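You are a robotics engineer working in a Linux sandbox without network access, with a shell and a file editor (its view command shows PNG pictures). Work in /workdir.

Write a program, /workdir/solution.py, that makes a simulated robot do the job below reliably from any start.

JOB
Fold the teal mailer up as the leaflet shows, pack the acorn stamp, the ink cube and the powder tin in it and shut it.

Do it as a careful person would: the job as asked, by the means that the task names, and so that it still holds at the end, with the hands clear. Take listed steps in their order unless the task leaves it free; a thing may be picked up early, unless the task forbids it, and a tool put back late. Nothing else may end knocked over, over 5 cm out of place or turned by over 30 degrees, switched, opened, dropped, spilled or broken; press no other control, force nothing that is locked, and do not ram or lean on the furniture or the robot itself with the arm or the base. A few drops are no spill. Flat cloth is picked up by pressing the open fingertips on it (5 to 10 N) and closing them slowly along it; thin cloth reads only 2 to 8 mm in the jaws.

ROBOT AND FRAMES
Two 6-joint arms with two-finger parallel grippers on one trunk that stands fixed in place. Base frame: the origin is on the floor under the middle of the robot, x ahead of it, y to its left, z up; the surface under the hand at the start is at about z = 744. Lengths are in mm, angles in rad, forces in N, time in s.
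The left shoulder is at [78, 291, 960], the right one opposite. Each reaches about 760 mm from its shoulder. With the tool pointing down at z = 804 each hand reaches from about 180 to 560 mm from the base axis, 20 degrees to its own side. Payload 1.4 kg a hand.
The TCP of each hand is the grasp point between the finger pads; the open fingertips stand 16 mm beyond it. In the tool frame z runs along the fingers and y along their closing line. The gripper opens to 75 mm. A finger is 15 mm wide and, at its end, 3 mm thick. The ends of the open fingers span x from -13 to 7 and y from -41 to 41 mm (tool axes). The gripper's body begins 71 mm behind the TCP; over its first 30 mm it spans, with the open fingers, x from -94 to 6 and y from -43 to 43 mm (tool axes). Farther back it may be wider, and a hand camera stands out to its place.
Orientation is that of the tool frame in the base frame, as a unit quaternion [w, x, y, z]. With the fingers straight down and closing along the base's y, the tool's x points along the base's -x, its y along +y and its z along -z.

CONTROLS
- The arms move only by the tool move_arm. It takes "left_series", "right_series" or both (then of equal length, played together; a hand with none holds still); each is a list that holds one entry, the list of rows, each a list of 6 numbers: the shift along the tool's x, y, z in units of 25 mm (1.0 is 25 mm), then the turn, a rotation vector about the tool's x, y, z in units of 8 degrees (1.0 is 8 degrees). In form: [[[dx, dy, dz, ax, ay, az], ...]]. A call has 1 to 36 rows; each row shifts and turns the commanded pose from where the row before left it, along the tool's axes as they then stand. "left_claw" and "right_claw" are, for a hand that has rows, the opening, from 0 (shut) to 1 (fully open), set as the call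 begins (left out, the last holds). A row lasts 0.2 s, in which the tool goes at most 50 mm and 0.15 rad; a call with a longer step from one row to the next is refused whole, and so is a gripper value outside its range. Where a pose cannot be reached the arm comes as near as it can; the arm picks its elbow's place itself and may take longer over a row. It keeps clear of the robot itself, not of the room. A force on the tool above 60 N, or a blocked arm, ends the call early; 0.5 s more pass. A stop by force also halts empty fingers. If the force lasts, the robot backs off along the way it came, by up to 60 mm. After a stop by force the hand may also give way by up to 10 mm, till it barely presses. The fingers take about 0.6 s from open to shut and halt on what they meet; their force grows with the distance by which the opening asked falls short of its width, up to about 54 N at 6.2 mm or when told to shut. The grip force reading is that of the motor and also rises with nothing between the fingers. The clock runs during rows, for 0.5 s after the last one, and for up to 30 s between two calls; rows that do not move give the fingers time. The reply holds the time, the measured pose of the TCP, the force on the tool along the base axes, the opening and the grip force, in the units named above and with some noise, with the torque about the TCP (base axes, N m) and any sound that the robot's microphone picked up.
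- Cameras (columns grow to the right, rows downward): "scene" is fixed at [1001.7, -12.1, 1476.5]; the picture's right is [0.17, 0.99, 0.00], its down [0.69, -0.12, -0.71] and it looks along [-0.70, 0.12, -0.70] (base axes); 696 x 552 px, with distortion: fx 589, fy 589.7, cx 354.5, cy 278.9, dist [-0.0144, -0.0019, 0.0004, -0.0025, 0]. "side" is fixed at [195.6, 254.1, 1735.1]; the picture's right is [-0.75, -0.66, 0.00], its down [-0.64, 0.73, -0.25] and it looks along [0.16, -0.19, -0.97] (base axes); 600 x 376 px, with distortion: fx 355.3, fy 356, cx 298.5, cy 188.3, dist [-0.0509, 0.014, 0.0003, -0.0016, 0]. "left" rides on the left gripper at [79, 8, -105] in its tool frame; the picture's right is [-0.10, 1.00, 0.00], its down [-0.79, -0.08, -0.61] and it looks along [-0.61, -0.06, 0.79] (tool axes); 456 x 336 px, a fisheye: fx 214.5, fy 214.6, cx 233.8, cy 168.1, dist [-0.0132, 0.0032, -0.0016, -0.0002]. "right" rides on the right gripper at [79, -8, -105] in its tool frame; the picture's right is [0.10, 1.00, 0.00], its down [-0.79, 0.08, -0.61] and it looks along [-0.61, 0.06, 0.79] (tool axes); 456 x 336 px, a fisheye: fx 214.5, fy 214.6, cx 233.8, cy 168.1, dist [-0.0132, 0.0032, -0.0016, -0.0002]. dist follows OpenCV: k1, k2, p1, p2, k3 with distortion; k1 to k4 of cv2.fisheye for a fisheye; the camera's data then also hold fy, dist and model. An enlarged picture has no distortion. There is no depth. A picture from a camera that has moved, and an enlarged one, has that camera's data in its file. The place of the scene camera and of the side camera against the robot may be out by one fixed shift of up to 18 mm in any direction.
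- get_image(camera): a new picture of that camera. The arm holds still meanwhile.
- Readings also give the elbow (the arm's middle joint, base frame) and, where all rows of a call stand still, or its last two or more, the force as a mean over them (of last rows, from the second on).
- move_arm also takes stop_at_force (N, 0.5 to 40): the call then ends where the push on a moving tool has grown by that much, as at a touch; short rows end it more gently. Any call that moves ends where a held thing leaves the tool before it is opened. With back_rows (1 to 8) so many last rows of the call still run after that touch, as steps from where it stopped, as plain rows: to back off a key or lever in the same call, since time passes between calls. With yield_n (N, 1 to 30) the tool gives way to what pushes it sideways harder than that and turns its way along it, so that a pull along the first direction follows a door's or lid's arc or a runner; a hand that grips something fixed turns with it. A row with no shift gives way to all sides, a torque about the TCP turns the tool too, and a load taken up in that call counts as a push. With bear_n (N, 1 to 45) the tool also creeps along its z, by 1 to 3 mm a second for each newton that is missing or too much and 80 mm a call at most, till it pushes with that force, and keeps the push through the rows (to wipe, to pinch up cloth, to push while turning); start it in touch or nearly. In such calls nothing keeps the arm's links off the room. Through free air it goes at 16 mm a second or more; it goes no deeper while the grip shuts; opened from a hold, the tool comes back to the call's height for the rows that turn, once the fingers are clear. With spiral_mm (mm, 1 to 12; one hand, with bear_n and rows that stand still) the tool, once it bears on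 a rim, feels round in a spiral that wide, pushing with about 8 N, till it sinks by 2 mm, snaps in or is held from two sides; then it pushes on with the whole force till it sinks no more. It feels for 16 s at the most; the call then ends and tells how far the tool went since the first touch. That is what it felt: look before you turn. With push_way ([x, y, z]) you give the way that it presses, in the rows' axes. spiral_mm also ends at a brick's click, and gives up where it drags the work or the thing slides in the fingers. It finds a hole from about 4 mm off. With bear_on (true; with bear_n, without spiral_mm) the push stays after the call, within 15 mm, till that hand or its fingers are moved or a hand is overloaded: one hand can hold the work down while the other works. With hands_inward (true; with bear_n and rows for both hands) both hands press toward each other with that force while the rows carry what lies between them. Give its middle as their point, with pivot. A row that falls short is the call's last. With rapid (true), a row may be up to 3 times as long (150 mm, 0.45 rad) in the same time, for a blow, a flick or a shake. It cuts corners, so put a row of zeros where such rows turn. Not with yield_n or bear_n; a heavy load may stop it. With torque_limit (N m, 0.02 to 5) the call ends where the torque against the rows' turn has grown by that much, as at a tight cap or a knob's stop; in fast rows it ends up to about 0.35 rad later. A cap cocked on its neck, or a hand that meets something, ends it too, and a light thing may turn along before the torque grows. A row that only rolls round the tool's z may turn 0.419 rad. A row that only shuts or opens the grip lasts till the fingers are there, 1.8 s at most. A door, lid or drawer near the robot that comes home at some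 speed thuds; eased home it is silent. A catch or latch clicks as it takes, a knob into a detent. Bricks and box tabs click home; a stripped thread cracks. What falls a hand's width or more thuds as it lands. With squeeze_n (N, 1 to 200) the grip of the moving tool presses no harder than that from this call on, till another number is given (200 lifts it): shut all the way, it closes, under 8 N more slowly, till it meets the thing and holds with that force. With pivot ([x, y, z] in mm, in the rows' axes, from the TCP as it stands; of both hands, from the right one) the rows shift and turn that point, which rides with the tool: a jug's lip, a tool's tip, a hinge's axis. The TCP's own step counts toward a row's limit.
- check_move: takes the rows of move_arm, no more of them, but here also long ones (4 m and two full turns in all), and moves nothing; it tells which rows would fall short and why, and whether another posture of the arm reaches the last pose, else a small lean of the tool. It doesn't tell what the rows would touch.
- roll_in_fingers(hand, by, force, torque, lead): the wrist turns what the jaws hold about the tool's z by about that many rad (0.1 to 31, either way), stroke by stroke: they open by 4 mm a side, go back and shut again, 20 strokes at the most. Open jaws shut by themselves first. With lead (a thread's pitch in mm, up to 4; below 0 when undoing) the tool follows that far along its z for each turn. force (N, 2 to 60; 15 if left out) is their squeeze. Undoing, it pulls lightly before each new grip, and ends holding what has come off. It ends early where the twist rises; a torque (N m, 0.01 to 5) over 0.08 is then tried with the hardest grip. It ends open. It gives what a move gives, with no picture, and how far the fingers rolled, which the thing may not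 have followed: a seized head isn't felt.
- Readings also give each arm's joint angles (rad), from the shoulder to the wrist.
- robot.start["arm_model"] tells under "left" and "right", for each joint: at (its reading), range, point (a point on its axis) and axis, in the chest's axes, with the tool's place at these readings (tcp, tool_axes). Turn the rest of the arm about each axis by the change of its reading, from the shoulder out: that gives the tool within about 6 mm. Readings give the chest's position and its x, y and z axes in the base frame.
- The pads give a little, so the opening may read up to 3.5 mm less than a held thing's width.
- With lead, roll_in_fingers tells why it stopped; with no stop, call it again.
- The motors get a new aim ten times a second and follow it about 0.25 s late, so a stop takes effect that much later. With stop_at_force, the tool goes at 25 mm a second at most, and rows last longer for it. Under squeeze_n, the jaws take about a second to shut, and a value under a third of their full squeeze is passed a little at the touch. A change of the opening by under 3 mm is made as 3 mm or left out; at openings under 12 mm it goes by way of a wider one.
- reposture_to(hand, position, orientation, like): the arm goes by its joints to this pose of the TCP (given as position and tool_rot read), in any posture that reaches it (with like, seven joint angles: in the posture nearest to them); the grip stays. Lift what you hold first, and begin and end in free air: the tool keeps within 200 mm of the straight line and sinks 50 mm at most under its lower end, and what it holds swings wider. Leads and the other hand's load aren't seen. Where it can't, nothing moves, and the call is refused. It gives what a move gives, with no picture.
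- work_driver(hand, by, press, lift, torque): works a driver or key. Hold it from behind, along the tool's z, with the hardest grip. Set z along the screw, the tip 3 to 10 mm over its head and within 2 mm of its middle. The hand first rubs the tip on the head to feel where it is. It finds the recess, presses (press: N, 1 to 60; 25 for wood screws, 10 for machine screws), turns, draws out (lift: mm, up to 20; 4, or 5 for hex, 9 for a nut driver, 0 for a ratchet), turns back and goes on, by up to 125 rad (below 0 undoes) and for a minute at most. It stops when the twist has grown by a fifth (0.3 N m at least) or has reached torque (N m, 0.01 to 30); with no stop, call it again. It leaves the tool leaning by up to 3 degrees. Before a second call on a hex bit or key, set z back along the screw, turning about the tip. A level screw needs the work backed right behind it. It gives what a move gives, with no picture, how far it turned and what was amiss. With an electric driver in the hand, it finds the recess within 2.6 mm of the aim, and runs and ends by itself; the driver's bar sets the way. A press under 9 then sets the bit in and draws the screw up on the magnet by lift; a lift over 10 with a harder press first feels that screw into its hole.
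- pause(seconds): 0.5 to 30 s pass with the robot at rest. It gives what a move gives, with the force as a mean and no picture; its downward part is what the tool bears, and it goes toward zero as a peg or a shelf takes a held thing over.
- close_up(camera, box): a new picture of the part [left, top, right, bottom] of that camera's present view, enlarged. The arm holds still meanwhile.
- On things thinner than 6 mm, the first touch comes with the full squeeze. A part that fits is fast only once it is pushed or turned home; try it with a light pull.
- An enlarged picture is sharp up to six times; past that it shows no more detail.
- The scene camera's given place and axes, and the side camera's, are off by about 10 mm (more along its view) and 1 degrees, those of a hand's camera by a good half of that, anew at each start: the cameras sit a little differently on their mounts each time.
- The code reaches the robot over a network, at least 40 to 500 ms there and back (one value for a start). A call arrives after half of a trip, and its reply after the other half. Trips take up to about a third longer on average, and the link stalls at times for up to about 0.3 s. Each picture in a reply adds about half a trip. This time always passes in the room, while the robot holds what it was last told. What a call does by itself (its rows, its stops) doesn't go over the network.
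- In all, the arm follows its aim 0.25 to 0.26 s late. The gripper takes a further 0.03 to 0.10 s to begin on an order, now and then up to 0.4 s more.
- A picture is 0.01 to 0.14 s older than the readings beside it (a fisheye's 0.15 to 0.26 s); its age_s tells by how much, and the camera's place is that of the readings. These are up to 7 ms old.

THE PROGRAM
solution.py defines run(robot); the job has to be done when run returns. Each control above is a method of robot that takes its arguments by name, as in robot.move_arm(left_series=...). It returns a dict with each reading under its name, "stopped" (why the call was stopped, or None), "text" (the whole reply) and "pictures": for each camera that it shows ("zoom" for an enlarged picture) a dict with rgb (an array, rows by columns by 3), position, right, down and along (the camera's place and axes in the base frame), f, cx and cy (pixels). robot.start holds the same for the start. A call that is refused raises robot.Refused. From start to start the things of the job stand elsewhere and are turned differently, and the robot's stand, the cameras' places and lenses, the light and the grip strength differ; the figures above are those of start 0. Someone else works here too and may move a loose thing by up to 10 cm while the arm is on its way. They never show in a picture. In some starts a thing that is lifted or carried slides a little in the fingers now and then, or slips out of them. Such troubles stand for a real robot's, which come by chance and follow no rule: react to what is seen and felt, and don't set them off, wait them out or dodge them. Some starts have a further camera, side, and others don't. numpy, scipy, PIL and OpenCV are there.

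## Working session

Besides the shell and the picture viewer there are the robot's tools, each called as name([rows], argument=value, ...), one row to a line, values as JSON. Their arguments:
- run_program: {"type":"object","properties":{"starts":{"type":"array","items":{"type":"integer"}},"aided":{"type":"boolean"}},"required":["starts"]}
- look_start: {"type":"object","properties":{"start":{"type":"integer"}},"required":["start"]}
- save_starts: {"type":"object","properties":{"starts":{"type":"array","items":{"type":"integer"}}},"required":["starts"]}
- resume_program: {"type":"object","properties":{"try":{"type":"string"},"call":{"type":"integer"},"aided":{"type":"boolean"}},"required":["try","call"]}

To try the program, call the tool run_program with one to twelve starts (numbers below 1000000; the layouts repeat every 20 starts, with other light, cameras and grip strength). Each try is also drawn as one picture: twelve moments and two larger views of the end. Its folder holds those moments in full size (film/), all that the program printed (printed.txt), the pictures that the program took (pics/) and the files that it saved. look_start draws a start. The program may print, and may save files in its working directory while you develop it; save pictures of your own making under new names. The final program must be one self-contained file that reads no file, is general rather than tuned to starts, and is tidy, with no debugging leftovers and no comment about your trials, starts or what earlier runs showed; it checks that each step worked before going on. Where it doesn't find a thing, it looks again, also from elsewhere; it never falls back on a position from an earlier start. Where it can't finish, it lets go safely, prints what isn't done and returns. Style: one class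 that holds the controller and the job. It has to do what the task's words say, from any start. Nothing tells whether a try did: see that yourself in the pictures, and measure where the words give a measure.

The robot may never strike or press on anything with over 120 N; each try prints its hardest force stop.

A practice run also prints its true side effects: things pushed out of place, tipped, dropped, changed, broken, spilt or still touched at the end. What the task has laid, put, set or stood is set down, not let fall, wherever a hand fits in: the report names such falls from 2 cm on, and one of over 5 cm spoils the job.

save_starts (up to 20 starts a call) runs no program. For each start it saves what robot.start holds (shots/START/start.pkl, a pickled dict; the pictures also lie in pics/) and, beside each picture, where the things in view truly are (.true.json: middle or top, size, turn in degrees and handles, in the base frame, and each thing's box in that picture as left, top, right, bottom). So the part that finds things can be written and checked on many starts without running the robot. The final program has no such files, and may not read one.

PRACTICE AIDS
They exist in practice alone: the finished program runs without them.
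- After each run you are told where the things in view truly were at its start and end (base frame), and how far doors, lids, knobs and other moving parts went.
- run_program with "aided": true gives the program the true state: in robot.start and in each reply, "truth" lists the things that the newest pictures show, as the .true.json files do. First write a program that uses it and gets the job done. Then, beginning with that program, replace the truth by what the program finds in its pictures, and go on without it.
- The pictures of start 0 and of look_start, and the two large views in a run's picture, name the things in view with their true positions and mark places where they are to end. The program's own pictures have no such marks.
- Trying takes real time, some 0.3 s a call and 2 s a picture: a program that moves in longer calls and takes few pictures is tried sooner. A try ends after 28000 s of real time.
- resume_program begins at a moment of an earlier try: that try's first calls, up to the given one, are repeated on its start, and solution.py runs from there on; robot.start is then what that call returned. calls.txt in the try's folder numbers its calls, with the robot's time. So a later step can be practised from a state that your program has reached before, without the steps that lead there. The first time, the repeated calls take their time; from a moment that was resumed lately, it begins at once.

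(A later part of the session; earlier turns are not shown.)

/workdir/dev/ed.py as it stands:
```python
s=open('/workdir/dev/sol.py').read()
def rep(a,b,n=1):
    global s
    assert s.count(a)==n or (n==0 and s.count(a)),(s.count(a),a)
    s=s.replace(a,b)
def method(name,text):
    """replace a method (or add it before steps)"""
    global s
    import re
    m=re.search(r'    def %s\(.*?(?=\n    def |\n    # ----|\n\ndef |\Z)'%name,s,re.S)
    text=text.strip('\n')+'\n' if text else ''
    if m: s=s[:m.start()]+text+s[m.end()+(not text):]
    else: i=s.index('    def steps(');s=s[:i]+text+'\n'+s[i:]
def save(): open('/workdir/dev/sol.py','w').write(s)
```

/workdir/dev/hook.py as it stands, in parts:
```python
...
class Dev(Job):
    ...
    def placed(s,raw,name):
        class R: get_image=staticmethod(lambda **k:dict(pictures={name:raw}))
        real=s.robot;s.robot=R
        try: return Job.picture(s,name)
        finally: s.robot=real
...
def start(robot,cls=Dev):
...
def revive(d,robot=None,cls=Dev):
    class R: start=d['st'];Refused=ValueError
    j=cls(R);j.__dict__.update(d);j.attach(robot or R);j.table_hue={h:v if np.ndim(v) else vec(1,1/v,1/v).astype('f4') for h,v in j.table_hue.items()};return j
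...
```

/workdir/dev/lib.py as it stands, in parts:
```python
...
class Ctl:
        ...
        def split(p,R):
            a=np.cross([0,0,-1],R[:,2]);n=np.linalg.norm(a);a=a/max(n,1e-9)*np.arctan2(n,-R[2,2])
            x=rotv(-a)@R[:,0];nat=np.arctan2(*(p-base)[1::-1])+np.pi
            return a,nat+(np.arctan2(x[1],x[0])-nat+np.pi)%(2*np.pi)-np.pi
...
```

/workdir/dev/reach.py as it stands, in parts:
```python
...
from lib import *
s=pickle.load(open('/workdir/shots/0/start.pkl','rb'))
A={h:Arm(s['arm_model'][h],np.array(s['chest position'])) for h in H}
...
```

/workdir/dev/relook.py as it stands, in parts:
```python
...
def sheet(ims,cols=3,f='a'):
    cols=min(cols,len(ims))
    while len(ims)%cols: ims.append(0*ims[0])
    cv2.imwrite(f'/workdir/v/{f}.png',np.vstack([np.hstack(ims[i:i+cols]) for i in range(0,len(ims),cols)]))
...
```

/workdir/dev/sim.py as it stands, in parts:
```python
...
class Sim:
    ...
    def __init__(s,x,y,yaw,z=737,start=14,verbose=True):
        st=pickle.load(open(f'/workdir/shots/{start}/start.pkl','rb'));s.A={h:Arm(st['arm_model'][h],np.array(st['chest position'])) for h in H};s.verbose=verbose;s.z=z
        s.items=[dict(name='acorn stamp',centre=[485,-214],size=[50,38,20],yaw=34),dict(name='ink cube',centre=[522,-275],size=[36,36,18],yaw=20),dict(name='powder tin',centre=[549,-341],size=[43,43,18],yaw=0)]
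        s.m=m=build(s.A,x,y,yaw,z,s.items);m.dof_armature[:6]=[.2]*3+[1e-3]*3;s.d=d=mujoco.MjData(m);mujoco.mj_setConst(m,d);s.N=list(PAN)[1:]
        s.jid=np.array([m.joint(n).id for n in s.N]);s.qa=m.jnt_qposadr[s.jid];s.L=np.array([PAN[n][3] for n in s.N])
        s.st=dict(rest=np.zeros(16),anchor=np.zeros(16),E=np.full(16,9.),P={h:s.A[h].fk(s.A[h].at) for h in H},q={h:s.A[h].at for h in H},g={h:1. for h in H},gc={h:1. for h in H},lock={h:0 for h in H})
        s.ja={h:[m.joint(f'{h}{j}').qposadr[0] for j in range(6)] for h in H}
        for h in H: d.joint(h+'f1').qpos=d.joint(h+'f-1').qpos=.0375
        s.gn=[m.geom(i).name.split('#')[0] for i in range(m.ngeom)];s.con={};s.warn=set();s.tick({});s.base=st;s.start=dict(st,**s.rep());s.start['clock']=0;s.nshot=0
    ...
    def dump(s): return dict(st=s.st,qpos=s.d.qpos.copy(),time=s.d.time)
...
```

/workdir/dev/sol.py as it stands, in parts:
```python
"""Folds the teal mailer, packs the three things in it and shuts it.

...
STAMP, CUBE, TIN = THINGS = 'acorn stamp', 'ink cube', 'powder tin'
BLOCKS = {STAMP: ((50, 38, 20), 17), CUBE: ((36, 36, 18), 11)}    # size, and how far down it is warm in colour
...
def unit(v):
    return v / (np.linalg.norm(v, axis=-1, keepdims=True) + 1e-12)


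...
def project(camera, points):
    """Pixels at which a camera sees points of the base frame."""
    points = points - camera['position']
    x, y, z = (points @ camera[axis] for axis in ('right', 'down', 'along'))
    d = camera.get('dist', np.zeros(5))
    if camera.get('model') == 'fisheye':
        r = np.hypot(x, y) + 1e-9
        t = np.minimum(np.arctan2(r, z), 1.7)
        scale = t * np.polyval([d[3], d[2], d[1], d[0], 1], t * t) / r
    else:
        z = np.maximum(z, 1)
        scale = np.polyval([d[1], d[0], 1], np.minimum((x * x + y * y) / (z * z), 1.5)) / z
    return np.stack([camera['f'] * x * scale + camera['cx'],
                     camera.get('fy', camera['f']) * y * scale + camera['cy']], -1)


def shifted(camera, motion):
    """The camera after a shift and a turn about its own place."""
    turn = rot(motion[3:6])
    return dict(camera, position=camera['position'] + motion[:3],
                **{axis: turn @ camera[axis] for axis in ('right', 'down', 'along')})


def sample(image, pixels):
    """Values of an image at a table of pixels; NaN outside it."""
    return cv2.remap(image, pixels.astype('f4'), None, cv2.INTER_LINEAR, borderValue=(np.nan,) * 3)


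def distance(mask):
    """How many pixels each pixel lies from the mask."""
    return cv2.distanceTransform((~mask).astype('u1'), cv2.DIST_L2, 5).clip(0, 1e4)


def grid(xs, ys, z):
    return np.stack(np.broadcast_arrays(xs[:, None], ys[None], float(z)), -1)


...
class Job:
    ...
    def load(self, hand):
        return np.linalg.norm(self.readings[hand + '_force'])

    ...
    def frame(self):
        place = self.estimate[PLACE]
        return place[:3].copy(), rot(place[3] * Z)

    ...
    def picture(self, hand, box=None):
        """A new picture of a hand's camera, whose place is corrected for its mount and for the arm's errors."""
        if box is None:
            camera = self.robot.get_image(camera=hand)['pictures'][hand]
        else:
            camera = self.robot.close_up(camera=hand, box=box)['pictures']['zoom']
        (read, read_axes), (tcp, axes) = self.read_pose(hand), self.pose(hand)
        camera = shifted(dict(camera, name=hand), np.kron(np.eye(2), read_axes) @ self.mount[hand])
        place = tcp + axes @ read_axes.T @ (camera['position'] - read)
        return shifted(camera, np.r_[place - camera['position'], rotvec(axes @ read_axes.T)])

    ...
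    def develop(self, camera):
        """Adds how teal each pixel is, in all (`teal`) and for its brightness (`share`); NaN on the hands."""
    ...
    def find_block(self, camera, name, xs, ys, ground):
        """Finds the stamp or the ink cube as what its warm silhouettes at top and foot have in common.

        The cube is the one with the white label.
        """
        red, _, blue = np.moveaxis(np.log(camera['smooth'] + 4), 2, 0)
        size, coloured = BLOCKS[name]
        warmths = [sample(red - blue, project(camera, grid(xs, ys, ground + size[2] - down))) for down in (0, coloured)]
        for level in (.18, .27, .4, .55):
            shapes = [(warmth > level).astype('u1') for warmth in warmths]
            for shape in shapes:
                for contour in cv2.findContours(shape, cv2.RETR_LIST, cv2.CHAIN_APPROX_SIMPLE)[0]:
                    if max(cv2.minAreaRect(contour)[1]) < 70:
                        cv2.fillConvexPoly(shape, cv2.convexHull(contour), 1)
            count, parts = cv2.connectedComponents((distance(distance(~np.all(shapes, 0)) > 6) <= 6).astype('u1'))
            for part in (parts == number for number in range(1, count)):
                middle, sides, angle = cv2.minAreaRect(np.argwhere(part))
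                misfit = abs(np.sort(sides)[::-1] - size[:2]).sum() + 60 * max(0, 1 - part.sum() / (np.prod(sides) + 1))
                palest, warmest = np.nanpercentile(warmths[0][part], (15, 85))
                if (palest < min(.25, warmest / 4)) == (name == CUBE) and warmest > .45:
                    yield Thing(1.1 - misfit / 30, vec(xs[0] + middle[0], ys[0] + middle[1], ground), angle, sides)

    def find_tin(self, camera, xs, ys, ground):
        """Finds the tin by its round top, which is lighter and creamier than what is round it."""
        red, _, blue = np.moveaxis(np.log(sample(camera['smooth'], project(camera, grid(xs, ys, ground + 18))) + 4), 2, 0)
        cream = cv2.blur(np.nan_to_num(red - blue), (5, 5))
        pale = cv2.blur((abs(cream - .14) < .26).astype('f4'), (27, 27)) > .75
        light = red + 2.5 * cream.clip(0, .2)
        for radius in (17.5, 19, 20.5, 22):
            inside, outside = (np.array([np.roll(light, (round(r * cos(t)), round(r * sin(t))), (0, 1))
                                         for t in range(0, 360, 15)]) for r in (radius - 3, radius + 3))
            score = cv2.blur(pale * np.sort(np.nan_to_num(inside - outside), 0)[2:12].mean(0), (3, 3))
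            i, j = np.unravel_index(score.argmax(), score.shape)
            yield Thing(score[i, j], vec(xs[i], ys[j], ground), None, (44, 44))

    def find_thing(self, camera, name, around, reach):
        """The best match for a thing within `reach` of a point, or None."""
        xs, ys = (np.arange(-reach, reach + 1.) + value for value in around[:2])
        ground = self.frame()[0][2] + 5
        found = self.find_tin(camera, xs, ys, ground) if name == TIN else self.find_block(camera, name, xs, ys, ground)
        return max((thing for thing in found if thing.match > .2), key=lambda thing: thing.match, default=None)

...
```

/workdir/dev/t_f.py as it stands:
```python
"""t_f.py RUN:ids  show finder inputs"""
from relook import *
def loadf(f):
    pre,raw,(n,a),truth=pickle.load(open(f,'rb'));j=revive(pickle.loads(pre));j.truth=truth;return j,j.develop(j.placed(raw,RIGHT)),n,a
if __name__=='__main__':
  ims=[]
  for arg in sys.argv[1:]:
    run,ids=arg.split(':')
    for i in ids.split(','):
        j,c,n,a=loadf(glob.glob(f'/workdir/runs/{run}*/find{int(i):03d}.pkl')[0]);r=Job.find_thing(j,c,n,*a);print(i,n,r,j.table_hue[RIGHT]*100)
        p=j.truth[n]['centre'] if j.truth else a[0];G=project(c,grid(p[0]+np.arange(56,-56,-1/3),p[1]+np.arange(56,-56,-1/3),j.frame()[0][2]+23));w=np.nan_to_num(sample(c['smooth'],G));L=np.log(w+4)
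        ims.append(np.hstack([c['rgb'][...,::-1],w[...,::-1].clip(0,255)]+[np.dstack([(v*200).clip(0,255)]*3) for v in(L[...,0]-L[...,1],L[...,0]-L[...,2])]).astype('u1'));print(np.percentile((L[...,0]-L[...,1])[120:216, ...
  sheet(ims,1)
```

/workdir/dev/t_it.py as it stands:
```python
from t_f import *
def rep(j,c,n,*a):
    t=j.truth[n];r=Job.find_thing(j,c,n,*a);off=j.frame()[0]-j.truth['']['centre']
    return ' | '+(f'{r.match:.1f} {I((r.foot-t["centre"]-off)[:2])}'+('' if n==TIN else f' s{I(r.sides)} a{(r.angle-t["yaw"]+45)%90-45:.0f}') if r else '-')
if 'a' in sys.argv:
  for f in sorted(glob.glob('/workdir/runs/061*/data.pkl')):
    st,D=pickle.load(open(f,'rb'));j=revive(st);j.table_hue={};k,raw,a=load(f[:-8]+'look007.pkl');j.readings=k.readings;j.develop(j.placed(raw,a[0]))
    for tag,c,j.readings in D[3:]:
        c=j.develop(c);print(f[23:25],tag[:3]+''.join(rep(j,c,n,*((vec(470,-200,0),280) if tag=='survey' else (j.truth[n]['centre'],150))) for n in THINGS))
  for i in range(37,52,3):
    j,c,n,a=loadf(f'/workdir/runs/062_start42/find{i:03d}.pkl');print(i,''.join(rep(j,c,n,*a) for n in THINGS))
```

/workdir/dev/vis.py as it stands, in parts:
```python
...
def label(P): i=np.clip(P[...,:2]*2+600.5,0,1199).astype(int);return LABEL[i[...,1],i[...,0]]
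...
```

```bash
cd /workdir/dev && cat > t_sh.py <<'E'
"""finder on saved starts (right camera) and on all saved find*.pkl; prints only failures"""
from t_f import *
import json
def cases():
    for d in sorted(glob.glob('/workdir/shots/*'),key=lambda d:int(d.split('/')[-1])):
        st=pickle.load(open(d+'/start.pkl','rb'));j=Job(type('R',(),dict(start=st)));T={}
        for cam in('scene','right'): T.update({t['name']:dict(t,cam=cam) for t in json.load(open(d+f'/pics/000_{cam}.true.json'))['things']})
        j.estimate[PLACE][:3]=T['teal mailer']['centre'];c=dict(st['pictures']['right'],name=RIGHT)
        ok=[n for n in THINGS if n in T and T[n]['cam']=='right' and T[n]['box'][1]>3]
        if not ok: continue
        P=np.array([T[n]['centre'] for n in ok]);U=np.array([np.reshape(T[n]['box'],(2,2)).mean(0) for n in ok])
        c=j.develop(c);e=least_squares(lambda e:np.r_[(project(shifted(c,np.r_[ZERO,e]),P)-U).ravel(),e*30],ZERO).x;c=shifted(c,np.r_[ZERO,e])
        yield 's'+d.split('/')[-1],j,c,dict(zip(ok,P)),(vec(380,-150,0),260)
    for f in sorted(glob.glob('/workdir/runs/061*/data.pkl')):
        st,D=pickle.load(open(f,'rb'));j=revive(st);j.table_hue={};k,raw,a=load(f[:-8]+'look007.pkl');j.readings=k.readings;j.develop(j.placed(raw,a[0]));off=j.frame()[0]-j.truth['']['centre']
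        for i,(tag,c,j.readings) in enumerate(D[3:]): yield f[23:25]+tag[:3]+str(i),j,j.develop(c),{n:j.truth[n]['centre']+off for n in THINGS},(vec(470,-200,0),280)
    last=None
    for f in sorted(glob.glob('/workdir/runs/*/find*.pkl')):
        j,c,n,a=loadf(f)
        if not j.truth or last is not None and (last==c['rgb']).all(): continue
        last=c['rgb'];off=j.frame()[0]-j.truth['']['centre']
        yield f.split('/')[3].replace('start','')+':'+f[-7:-4],j,c,{n:j.truth[n]['centre']+off for n in THINGS if np.linalg.norm(j.truth[n]['centre']-j.frame()[0])>110},a
def seen(c,p,a):
    G=sample(c['share'],project(c,grid(p[0]+np.arange(-24,25,4),p[1]+np.arange(-24,25,4),p[2]+9)))
    return np.isfinite(G).all() and abs(p[:2]-a[0][:2]).max()<a[1]-35 and unit(c['position']-p)[2]>.6
if __name__=='__main__':
    if 'n' in sys.argv or not os.path.exists('/tmp/cases.pkl'): pickle.dump([(t,j.frame()[0],{k:v for k,v in c.items() if k not in('teal',)},P,a) for t,j,c,P,a in cases()],open('/tmp/cases.pkl','wb'))
    j=Job(type('R',(),dict(start=pickle.load(open('/workdir/shots/0/start.pkl','rb')))));ims=[];cnt={n:[] for n in THINGS};t0=time.time()
    for tag,j.estimate[PLACE][:3],c,P,a in pickle.load(open('/tmp/cases.pkl','rb')):
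        for n,p in P.items():
            r=j.find_thing(c,n,*a);vis=seen(c,p,a);hit=r is not None and np.linalg.norm((r.foot-p)[:2])<27
            if vis: cnt[n].append(r.match if hit else 0)
            if vis and not(hit and r.match>.45) or r and not hit:
                q=r.foot+15*Z if r else p;w=np.nan_to_num(sample(c['rgb'].astype('f4'),project(c,grid(q[0]+np.arange(50,-50,-.7),q[1]+np.arange(50,-50,-.7),j.frame()[0][2]+23))))[...,::-1].astype('u1').copy()
                cv2.putText(w,tag,(2,12),0,.4,(0,255,0));cv2.putText(w,n.split()[1]+(' %.2f'%r.match+' FALSE'*(not hit) if r else ' none'),(2,138),0,.4,(0,255,0) if hit or not r else(0,0,255));ims.append(w)
    for n,v in cnt.items(): print(n,len(v),'missed',sum(np.equal(v,0)),'pct',I(np.percentile(v,[10,25,50])*100))
    print(len(ims),round(time.time()-t0),'s');sheet(ims[:70],10)
E
python t_sh.py n
```

```text
Traceback (most recent call last):
  File "/workdir/dev/t_sh.py", line 27, in <module>
    if 'n' in sys.argv or not os.path.exists('/tmp/cases.pkl'): pickle.dump([(t,j.frame()[0],{k:v for k,v in c.items() if k not in('teal',)},P,a) for t,j,c,P,a in cases()],open('/tmp/cases.pkl','wb'))
                                                                                                                                                                   ~~~~~^^
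  File "/workdir/dev/t_sh.py", line 9, in cases
    ok=[n for n in THINGS if n in T and T[n]['cam']=='right' and T[n]['box'][1]>3]
                                                                 ~~~~^^^^^^^
KeyError: 'box'
```

View /workdir/v/a.png

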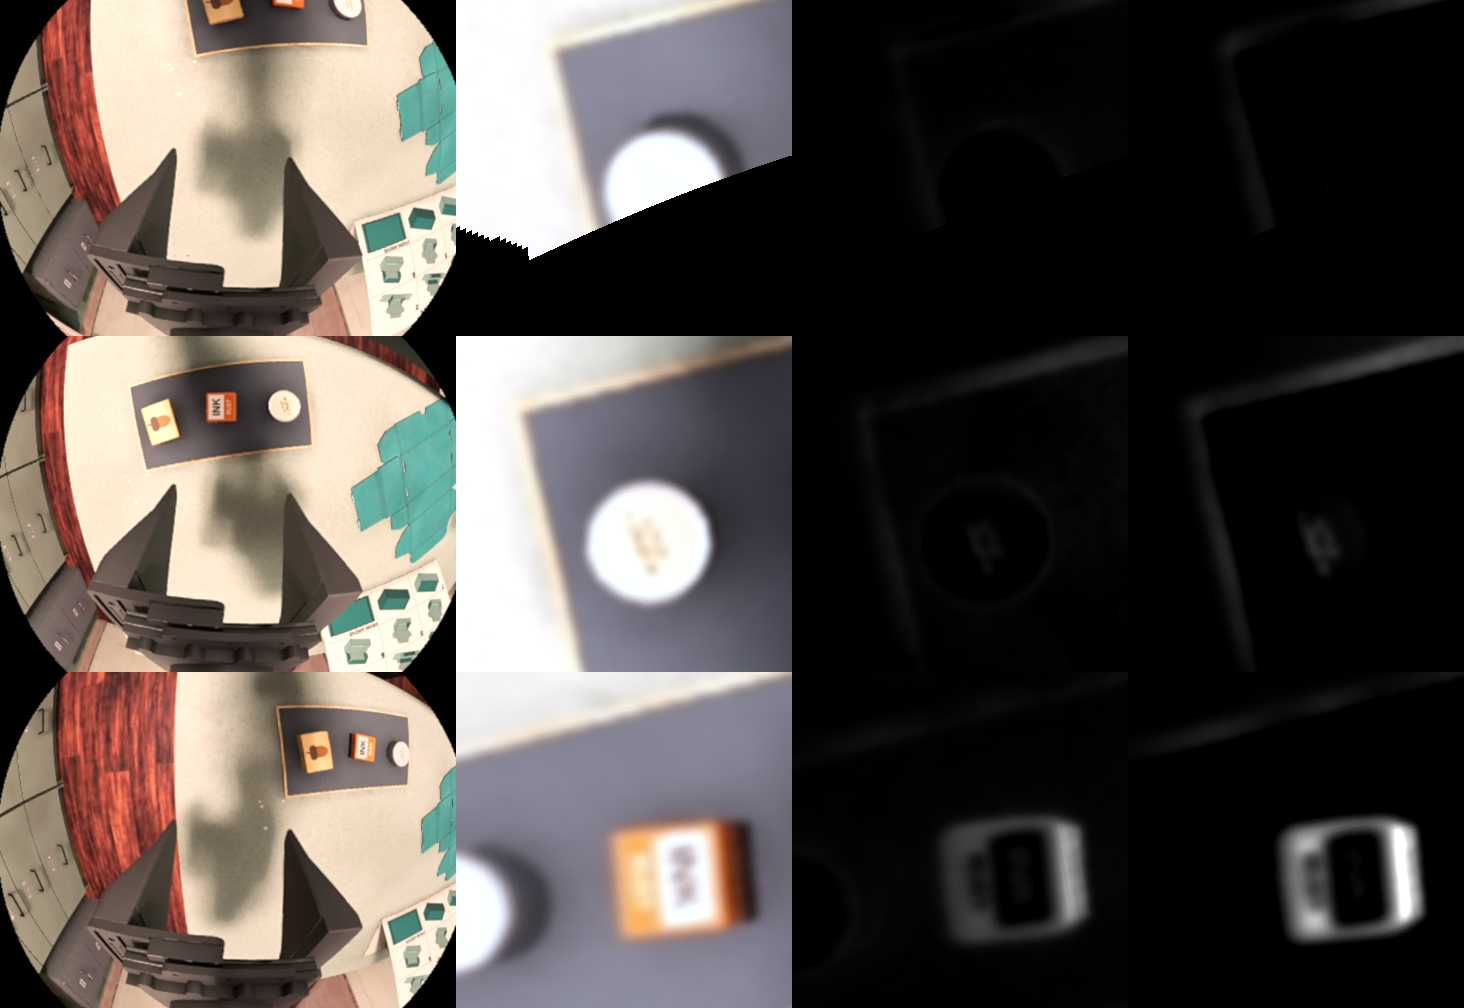

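```bash
cd /workdir/dev && sed -i "s/T\[n\]\['box'\]\[1\]>3/T[n].get('box',[0,0])[1]>3/" t_sh.py && python t_sh.py n
```

```text
acorn stamp 45 missed 3 pct 75 81 86
ink cube 60 missed 1 pct 61 77 86
powder tin 50 missed 0 pct 65 77 105
15 25 s
```

View /workdir/v/a.png

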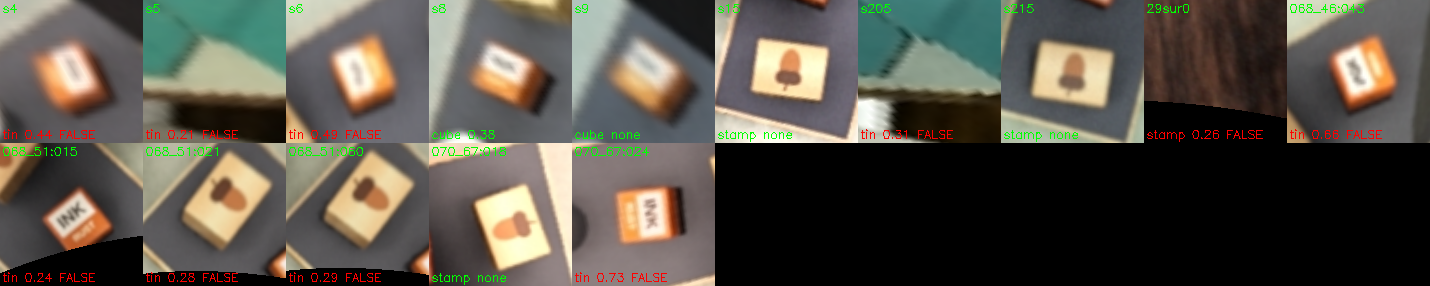

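```bash
cd /workdir/dev && python - <<'E'
from ed import *
rep("""        The cube is the one with the white label.
""","""        The stamp is warmest in its middle, at the acorn; the cube has a white label there.
""")
rep("for level in (.18, .27, .4, .55):","for level in (0, .09, .18, .27, .4, .55):")
rep("""                palest, warmest = np.nanpercentile(warmths[0][part], (15, 85))
                if (palest < min(.25, warmest / 4)) == (name == CUBE) and warmest > .45:
""","""                palest, usual, warmest = np.nanpercentile(warmths[0][part], (10, 50, 90))
                acorn = cv2.getRectSubPix(warmths[0], (11, 11), middle[::-1]).mean() > usual + .05
                if acorn == (name == STAMP) and warmest > max(.3, palest + .25):
""")
rep("""        pale = cv2.blur((abs(cream - .14) < .26).astype('f4'), (27, 27)) > .75
""","""        mean, square = (cv2.blur(values, (29, 29)) for values in (cream, cream ** 2))
        pale = (abs(mean - .15) < .27) & (square - mean ** 2 < .1 ** 2)
""")
save()
E
python t_sh.py; python t_it.py a > /tmp/after.txt; diff /tmp/before.txt /tmp/after.txt
```

```text
acorn stamp 45 missed 0 pct 76 82 87
ink cube 60 missed 2 pct 61 77 86
powder tin 50 missed 0 pct 65 77 105
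13 29 s
1c1
< 23 sur | 0.6 -2 -16 s46 30 a2 | 0.7 -5 -8 s34 41 a7 | 0.5 -6 -6
---
> 23 sur | - | 0.7 -5 -8 s34 41 a7 | 0.5 -6 -6
5c5
< 24 sur | 0.4 -8 -12 s48 44 a-3 | 1.0 -7 -9 s36 37 a-2 | 1.0 -5 -9
---
> 24 sur | - | 1.0 -7 -9 s36 37 a-2 | 1.0 -5 -9
17c17
< 29 sur | 0.3 -331 -309 s50 24 a35 | - | 0.7 0 -2
---
> 29 sur | 0.2 -78 41 s44 25 a-12 | - | 0.7 0 -2
28c28
< 37 pow | 0.6 2 -9 s41 40 a0 | 0.6 3 -4 s40 40 a-0 | 1.5 0 -2
---
> 37 pow | 0.6 2 -10 s42 46 a-0 | 0.6 3 -4 s40 40 a-0 | 1.5 0 -2
30,31c30,31
< 40  | 0.6 -1 3 s49 39 a-0 | 1.0 -3 0 s37 36 a-0 | 1.8 -4 0
< 43  | 0.2 4 6 s43 37 a1 | - | -
---
> 40  | - | 1.0 -3 0 s37 36 a-0 | 1.8 -4 0
> 43  | 0.3 5 6 s46 39 a1 | - | -
```

View /workdir/v/a.png

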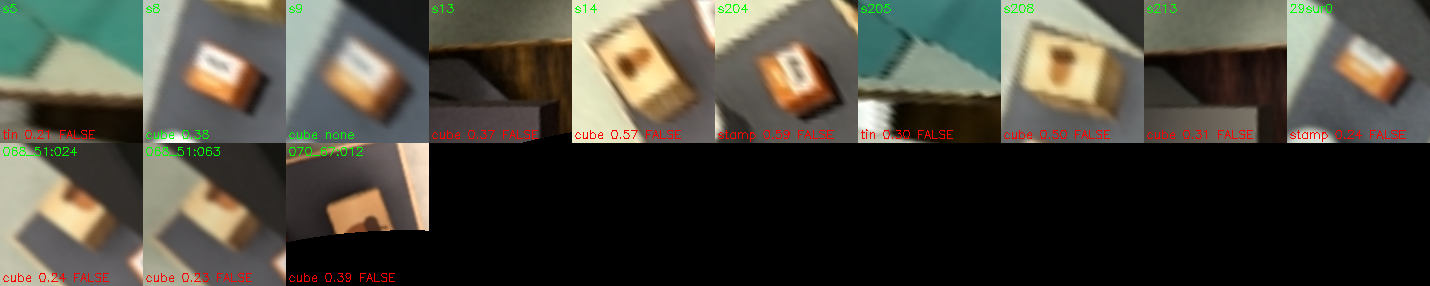

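```bash
cd /workdir/dev && cat > /tmp/t.py <<'E'
import sys;sys.path.insert(0,'/workdir/dev')
from t_sh import *
F={STAMP:[],CUBE:[]}
for tag,o,c,P,a in pickle.load(open('/tmp/cases.pkl','rb')):
    red,gr,blue=np.moveaxis(np.log(c['smooth']+4),2,0)
    for n in F:
        if n not in P: continue
        xs,ys=(np.arange(-60,61.)+v for v in P[n][:2])
        for name in F:
            size,col=BLOCKS[name];W=[sample(red-blue,project(c,grid(xs,ys,o[2]+5+size[2]-d))) for d in(0,col)];RG=sample(red-gr,project(c,grid(xs,ys,o[2]+5+size[2])))
            for level in(0,.09,.18,.27,.4,.55):
                shapes=[(w>level).astype('u1') for w in W]
                for s in shapes:
                    for ct in cv2.findContours(s,cv2.RETR_LIST,cv2.CHAIN_APPROX_SIMPLE)[0]:
                        if max(cv2.minAreaRect(ct)[1])<70: cv2.fillConvexPoly(s,cv2.convexHull(ct),1)
                cnt,parts=cv2.connectedComponents((distance(distance(~np.all(shapes,0))>6)<=6).astype('u1'))
                for part in(parts==k for k in range(1,cnt)):
                    m,sd,an=cv2.minAreaRect(np.argwhere(part));mis=abs(np.sort(sd)[::-1]-size[:2]).sum()+60*max(0,1-part.sum()/(np.prod(sd)+1))
                    if mis<25 and np.linalg.norm(np.subtract(m,60))<25:
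                        p=np.nanpercentile(W[0][part],(10,35,50,90));q=np.argwhere(part&(W[0]<p[1]));mid=q.mean(0)
                        F[n].append([p[0],p[2],p[3],np.linalg.norm(q.std(0))/100,np.nanpercentile(RG[part],70),np.nanpercentile(RG[part],70)-np.nanpercentile(RG[part],10),(cv2.getRectSubPix(W[0],(9,9),mid[::-1].tolist()).mean()-p[0])/(p[3]-p[0])])
for n in F: print(n,len(F[n]));print((100*np.nanpercentile(F[n],[0,2,10,50,90,98,100],axis=0)).T.round())
E
python /tmp/t.py
```

```text
acorn stamp 371
[[ -4.  13.  20.  33.  45.  51.  63.]
 [  8.  25.  35.  46.  57.  63.  75.]
 [ 34.  45.  62.  79. 104. 113. 126.]
 [  8.  12.  15.  20.  22.  23.  24.]
 [  5.  14.  18.  24.  29.  35.  49.]
 [  3.   4.   5.   8.  12.  16.  23.]
 [ -4.   1.  24.  97. 135. 156. 180.]]
ink cube 796
[[ -6.  -5.  -3.   3.  10.  17.  35.]
 [  6.  24.  31.  47.  63.  74. 101.]
 [ 61.  73.  87. 122. 149. 170. 183.]
 [  6.   8.   9.  10.  13.  15.  17.]
 [ 23.  26.  33.  48.  61.  66.  73.]
 [ 14.  19.  25.  41.  52.  56.  63.]
 [ -2.  -1.  -0.   1.   3.   7.  30.]]
```

```bash
cd /workdir/dev && python - <<'E'
from ed import *
rep("""        The stamp is warmest in its middle, at the acorn; the cube has a white label there.
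""","""        Most of the stamp is of one hue; the cube is half orange and half white.
""")
rep("""        red, _, blue = np.moveaxis(np.log(camera['smooth'] + 4), 2, 0)
        size, coloured = BLOCKS[name]
        warmths = [sample(red - blue, project(camera, grid(xs, ys, ground + size[2] - down))) for down in (0, coloured)]
""","""        size, coloured = BLOCKS[name]
        top, foot = (np.log(sample(camera['smooth'], project(camera, grid(xs, ys, ground + size[2] - down))) + 4)
                     for down in (0, coloured))
        warmths, redness = [top @ (1, 0, -1), foot @ (1, 0, -1)], top @ (1, -1, 0)
""")
rep("""                palest, usual, warmest = np.nanpercentile(warmths[0][part], (10, 50, 90))
                acorn = cv2.getRectSubPix(warmths[0], (11, 11), middle[::-1]).mean() > usual + .05
                if acorn == (name == STAMP) and warmest > max(.3, palest + .25):
""","""                halved = np.ptp(np.nanpercentile(redness[part], (10, 70))) > .175
                if halved == (name == CUBE) and np.ptp(np.nanpercentile(warmths[0][part], (10, 95))) > .25:
""")
save()
E
python t_sh.py; python t_it.py a > /tmp/after.txt; diff /tmp/before.txt /tmp/after.txt
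```

```text
acorn stamp 45 missed 0 pct 76 82 86
ink cube 60 missed 1 pct 63 74 86
powder tin 50 missed 0 pct 65 77 105
6 30 s
1,2c1,2
< 23 sur | 0.6 -2 -16 s46 30 a2 | 0.7 -5 -8 s34 41 a7 | 0.5 -6 -6
< 23 aco | 0.8 2 -4 s41 52 a-0 | 0.8 4 -4 s38 40 a1 | 0.3 4 -4
---
> 23 sur | 0.7 -2 -16 s48 31 a1 | 0.7 -5 -8 s34 41 a7 | 0.5 -6 -6
> 23 aco | 0.8 2 -4 s41 52 a0 | 0.8 4 -4 s38 41 a1 | 0.3 4 -4
5,7c5,7
< 24 sur | 0.4 -8 -12 s48 44 a-3 | 1.0 -7 -9 s36 37 a-2 | 1.0 -5 -9
< 24 aco | 0.8 -1 -7 s49 40 a-0 | 1.0 -3 -5 s35 36 a0 | 0.7 -2 -4
< 24 ink | 0.8 0 -9 s48 41 a2 | 0.9 -1 -7 s36 38 a-1 | 1.2 0 -5
---
> 24 sur | 0.4 -8 -12 s48 44 a-3 | 1.0 -7 -8 s36 36 a-1 | 1.0 -5 -9
> 24 aco | 0.8 -1 -7 s49 40 a-0 | 1.0 -3 -5 s36 36 a-1 | 0.7 -2 -4
> 24 ink | 0.8 0 -9 s48 42 a2 | 0.9 -1 -7 s36 38 a-1 | 1.2 0 -5
11c11
< 25 ink | 0.9 7 -5 s47 37 a1 | 1.0 8 -4 s37 36 a-0 | 1.2 6 -3
---
> 25 ink | 0.9 7 -5 s47 37 a0 | 1.0 8 -4 s37 36 a-0 | 1.2 6 -3
13c13
< 27 sur | 0.9 -7 -11 s52 38 a1 | 0.9 -6 -9 s38 39 a-0 | 1.0 -6 -11
---
> 27 sur | 0.8 -7 -11 s53 38 a2 | 0.9 -6 -9 s38 39 a-0 | 1.0 -6 -11
17,19c17,19
< 29 sur | 0.3 -331 -309 s50 24 a35 | - | 0.7 0 -2
< 29 aco | 0.9 7 0 s49 37 a1 | 0.9 7 0 s37 37 a1 | -
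< 29 ink | 1.0 11 0 s50 40 a2 | 0.8 9 1 s37 39 a-1 | 0.8 6 -2
---
> 29 sur | - | - | 0.7 0 -2
> 29 aco | 0.9 7 0 s49 37 a1 | 0.9 8 0 s37 37 a1 | -
> 29 ink | 1.0 11 0 s50 40 a2 | 0.8 9 1 s37 40 a-1 | 0.8 6 -2
21c21
< 31 sur | 0.7 -10 2 s41 39 a-3 | 0.6 -5 -5 s38 41 a1 | 1.4 -5 -5
---
> 31 sur | 0.7 -10 2 s41 39 a-3 | 0.6 -5 -5 s38 41 a-0 | 1.4 -5 -5
23c23
< 31 ink | 0.9 -1 -5 s37 51 a0 | 0.9 0 -4 s36 39 a-0 | 1.3 0 -4
---
> 31 ink | 0.9 -1 -5 s36 51 a0 | 0.9 0 -4 s36 39 a-0 | 1.3 0 -4
25,28c25,28
< 37 sur | 0.8 -4 -4 s48 36 a1 | 0.9 -4 -4 s38 39 a-0 | 1.3 -5 -3
< 37 aco | 1.0 1 -8 s51 38 a-1 | 0.9 0 -6 s38 39 a-0 | -
< 37 ink | 0.8 3 -5 s51 40 a1 | 0.8 1 -4 s37 40 a-0 | 1.2 -1 -4
< 37 pow | 0.6 2 -9 s41 40 a0 | 0.6 3 -4 s40 40 a-0 | 1.5 0 -2
---
> 37 sur | 0.9 -3 -5 s53 39 a0 | 0.9 -4 -4 s38 39 a-0 | 1.3 -5 -3
> 37 aco | 1.0 1 -8 s51 39 a-1 | 0.9 0 -6 s38 39 a-0 | -
> 37 ink | 0.8 3 -5 s51 40 a1 | 0.8 1 -4 s37 39 a-0 | 1.2 -1 -4
> 37 pow | 0.6 2 -10 s42 46 a-0 | 0.5 3 -4 s40 40 a-0 | 1.5 0 -2
30,31c30,31
< 40  | 0.6 -1 3 s49 39 a-0 | 1.0 -3 0 s37 36 a-0 | 1.8 -4 0
< 43  | 0.2 4 6 s43 37 a1 | - | -
---
> 40  | 0.6 -1 3 s49 39 a-0 | 0.9 -3 0 s37 36 a-0 | 1.8 -4 0
> 43  | 0.3 5 6 s46 39 a1 | - | -
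33c33
< 49  | 0.8 -3 2 s51 39 a-0 | 1.0 -4 2 s36 36 a-2 | 0.9 -4 2
---
> 49  | 0.8 -3 2 s51 40 a-0 | 1.0 -4 2 s36 36 a-2 | 0.9 -4 2
```

View /workdir/v/a.png

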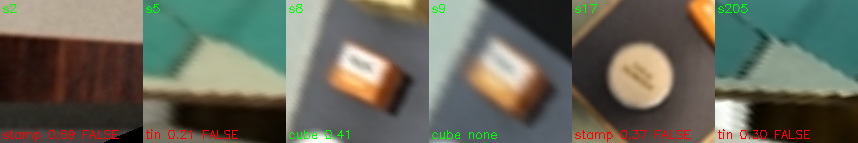

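```bash
cd /workdir/dev && python - <<'E'
from ed import *
rep("""                if halved == (name == CUBE) and np.ptp(np.nanpercentile(warmths[0][part], (10, 95))) > .25:
""","""                printed = np.ptp(np.nanpercentile(warmths[0][part], (10, 95))) > .3
                if halved == (name == CUBE) and printed and np.nanmedian(top[part, 0]) > dim:
""")
rep("""top @ (1, -1, 0)
""","""top @ (1, -1, 0)
        dim = np.median(np.nan_to_num(top[..., 0])) - .35
""")
save()
E
python t_sh.py; for s in 60 61 64 68; do grep -h 'place\|^==' ../runs/070_start$s/out.txt | head -8; done; ./o 070_start61 1 2 | grep -v find | head -30
```

```text
acorn stamp 45 missed 1 pct 75 81 86
ink cube 60 missed 1 pct 63 74 86
powder tin 50 missed 0 pct 65 77 105
6 35 s
== 0 find the mailer, from call 0
== 1 lay the mailer out, from call 28
   place 344 237 -63 -> 365 170 -72 room [23.2]
== 2 raise the front wall, from call 89
   place 357 207 -66 -> 380 180 -80 room [21.6]
== 3 raise the back wall, from call 130
== 4 crease the front wall, from call 160
== 5 fold the right ears, from call 181
== 0 find the mailer, from call 0
== 1 lay the mailer out, from call 28
   place 287 73 -83 -> 335 120 -84 room [21.2]
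FAILED 1 lay the mailer out the mailer doesn't slide into place
== 0 find the mailer, from call 0
== 1 lay the mailer out, from call 28
   place 246 170 -64 -> 285 190 -60 room [7.2]
FAILED 1 lay the mailer out the mailer doesn't slide into place
== 0 find the mailer, from call 0
== 1 lay the mailer out, from call 28
   place 460 212 -89 -> 410 210 -84 room [21.6]
== 2 raise the front wall, from call 93
   place 423 208 -89 -> 380 220 -84 room [22.]
== 3 raise the back wall, from call 125
== 4 crease the front wall, from call 155
== 5 fold the right ears, from call 181
== 1 lay the mailer out, from call 28
   place 287 73 -83 -> 335 120 -84 room [21.2]
 738#47 L -151 128 0 F 3 1 2 g0 R 97 31 4 e 13 -19 2 F 5 -8 8 g0 | X=276 Y=68
 779 look15 L 0.12/0.98  d -45 -44 0 2 tip -38 54 0
 738#58 L -147 129 0 F 2 -2 1 g0 R 103 26 4 e 15 -21 2 F 5 -8 7 g0 | X=280 Y=72
 779 look16 L 0.08/0.97  d -41 -40 0 2 tip -34 51 0
 738#69 L -142 122 0 F 0 -6 4 g0 R 108 19 3 e 17 -22 1 F 6 -7 8 g0 | X=283 Y=75
 779 look17 L 0.72/0.98  d -37 -37 0 3 tip -31 49 0
 738#80 L -140 125 0 F 2 -2 1 g0 R 112 12 4 e 18 -24 2 F 5 -7 8 g0 | X=286 Y=78
 746#82 L -141 128 0 F 0 -4 3 g0 R 95 33 7 e 19 -32 5 F 8 -11 11 g0 | X=288 Y=80
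 779 look18 L 0.81  d -34 -30 0 3 tip -25 46 0
FAILED 1 lay the mailer out the mailer doesn't slide into place
```

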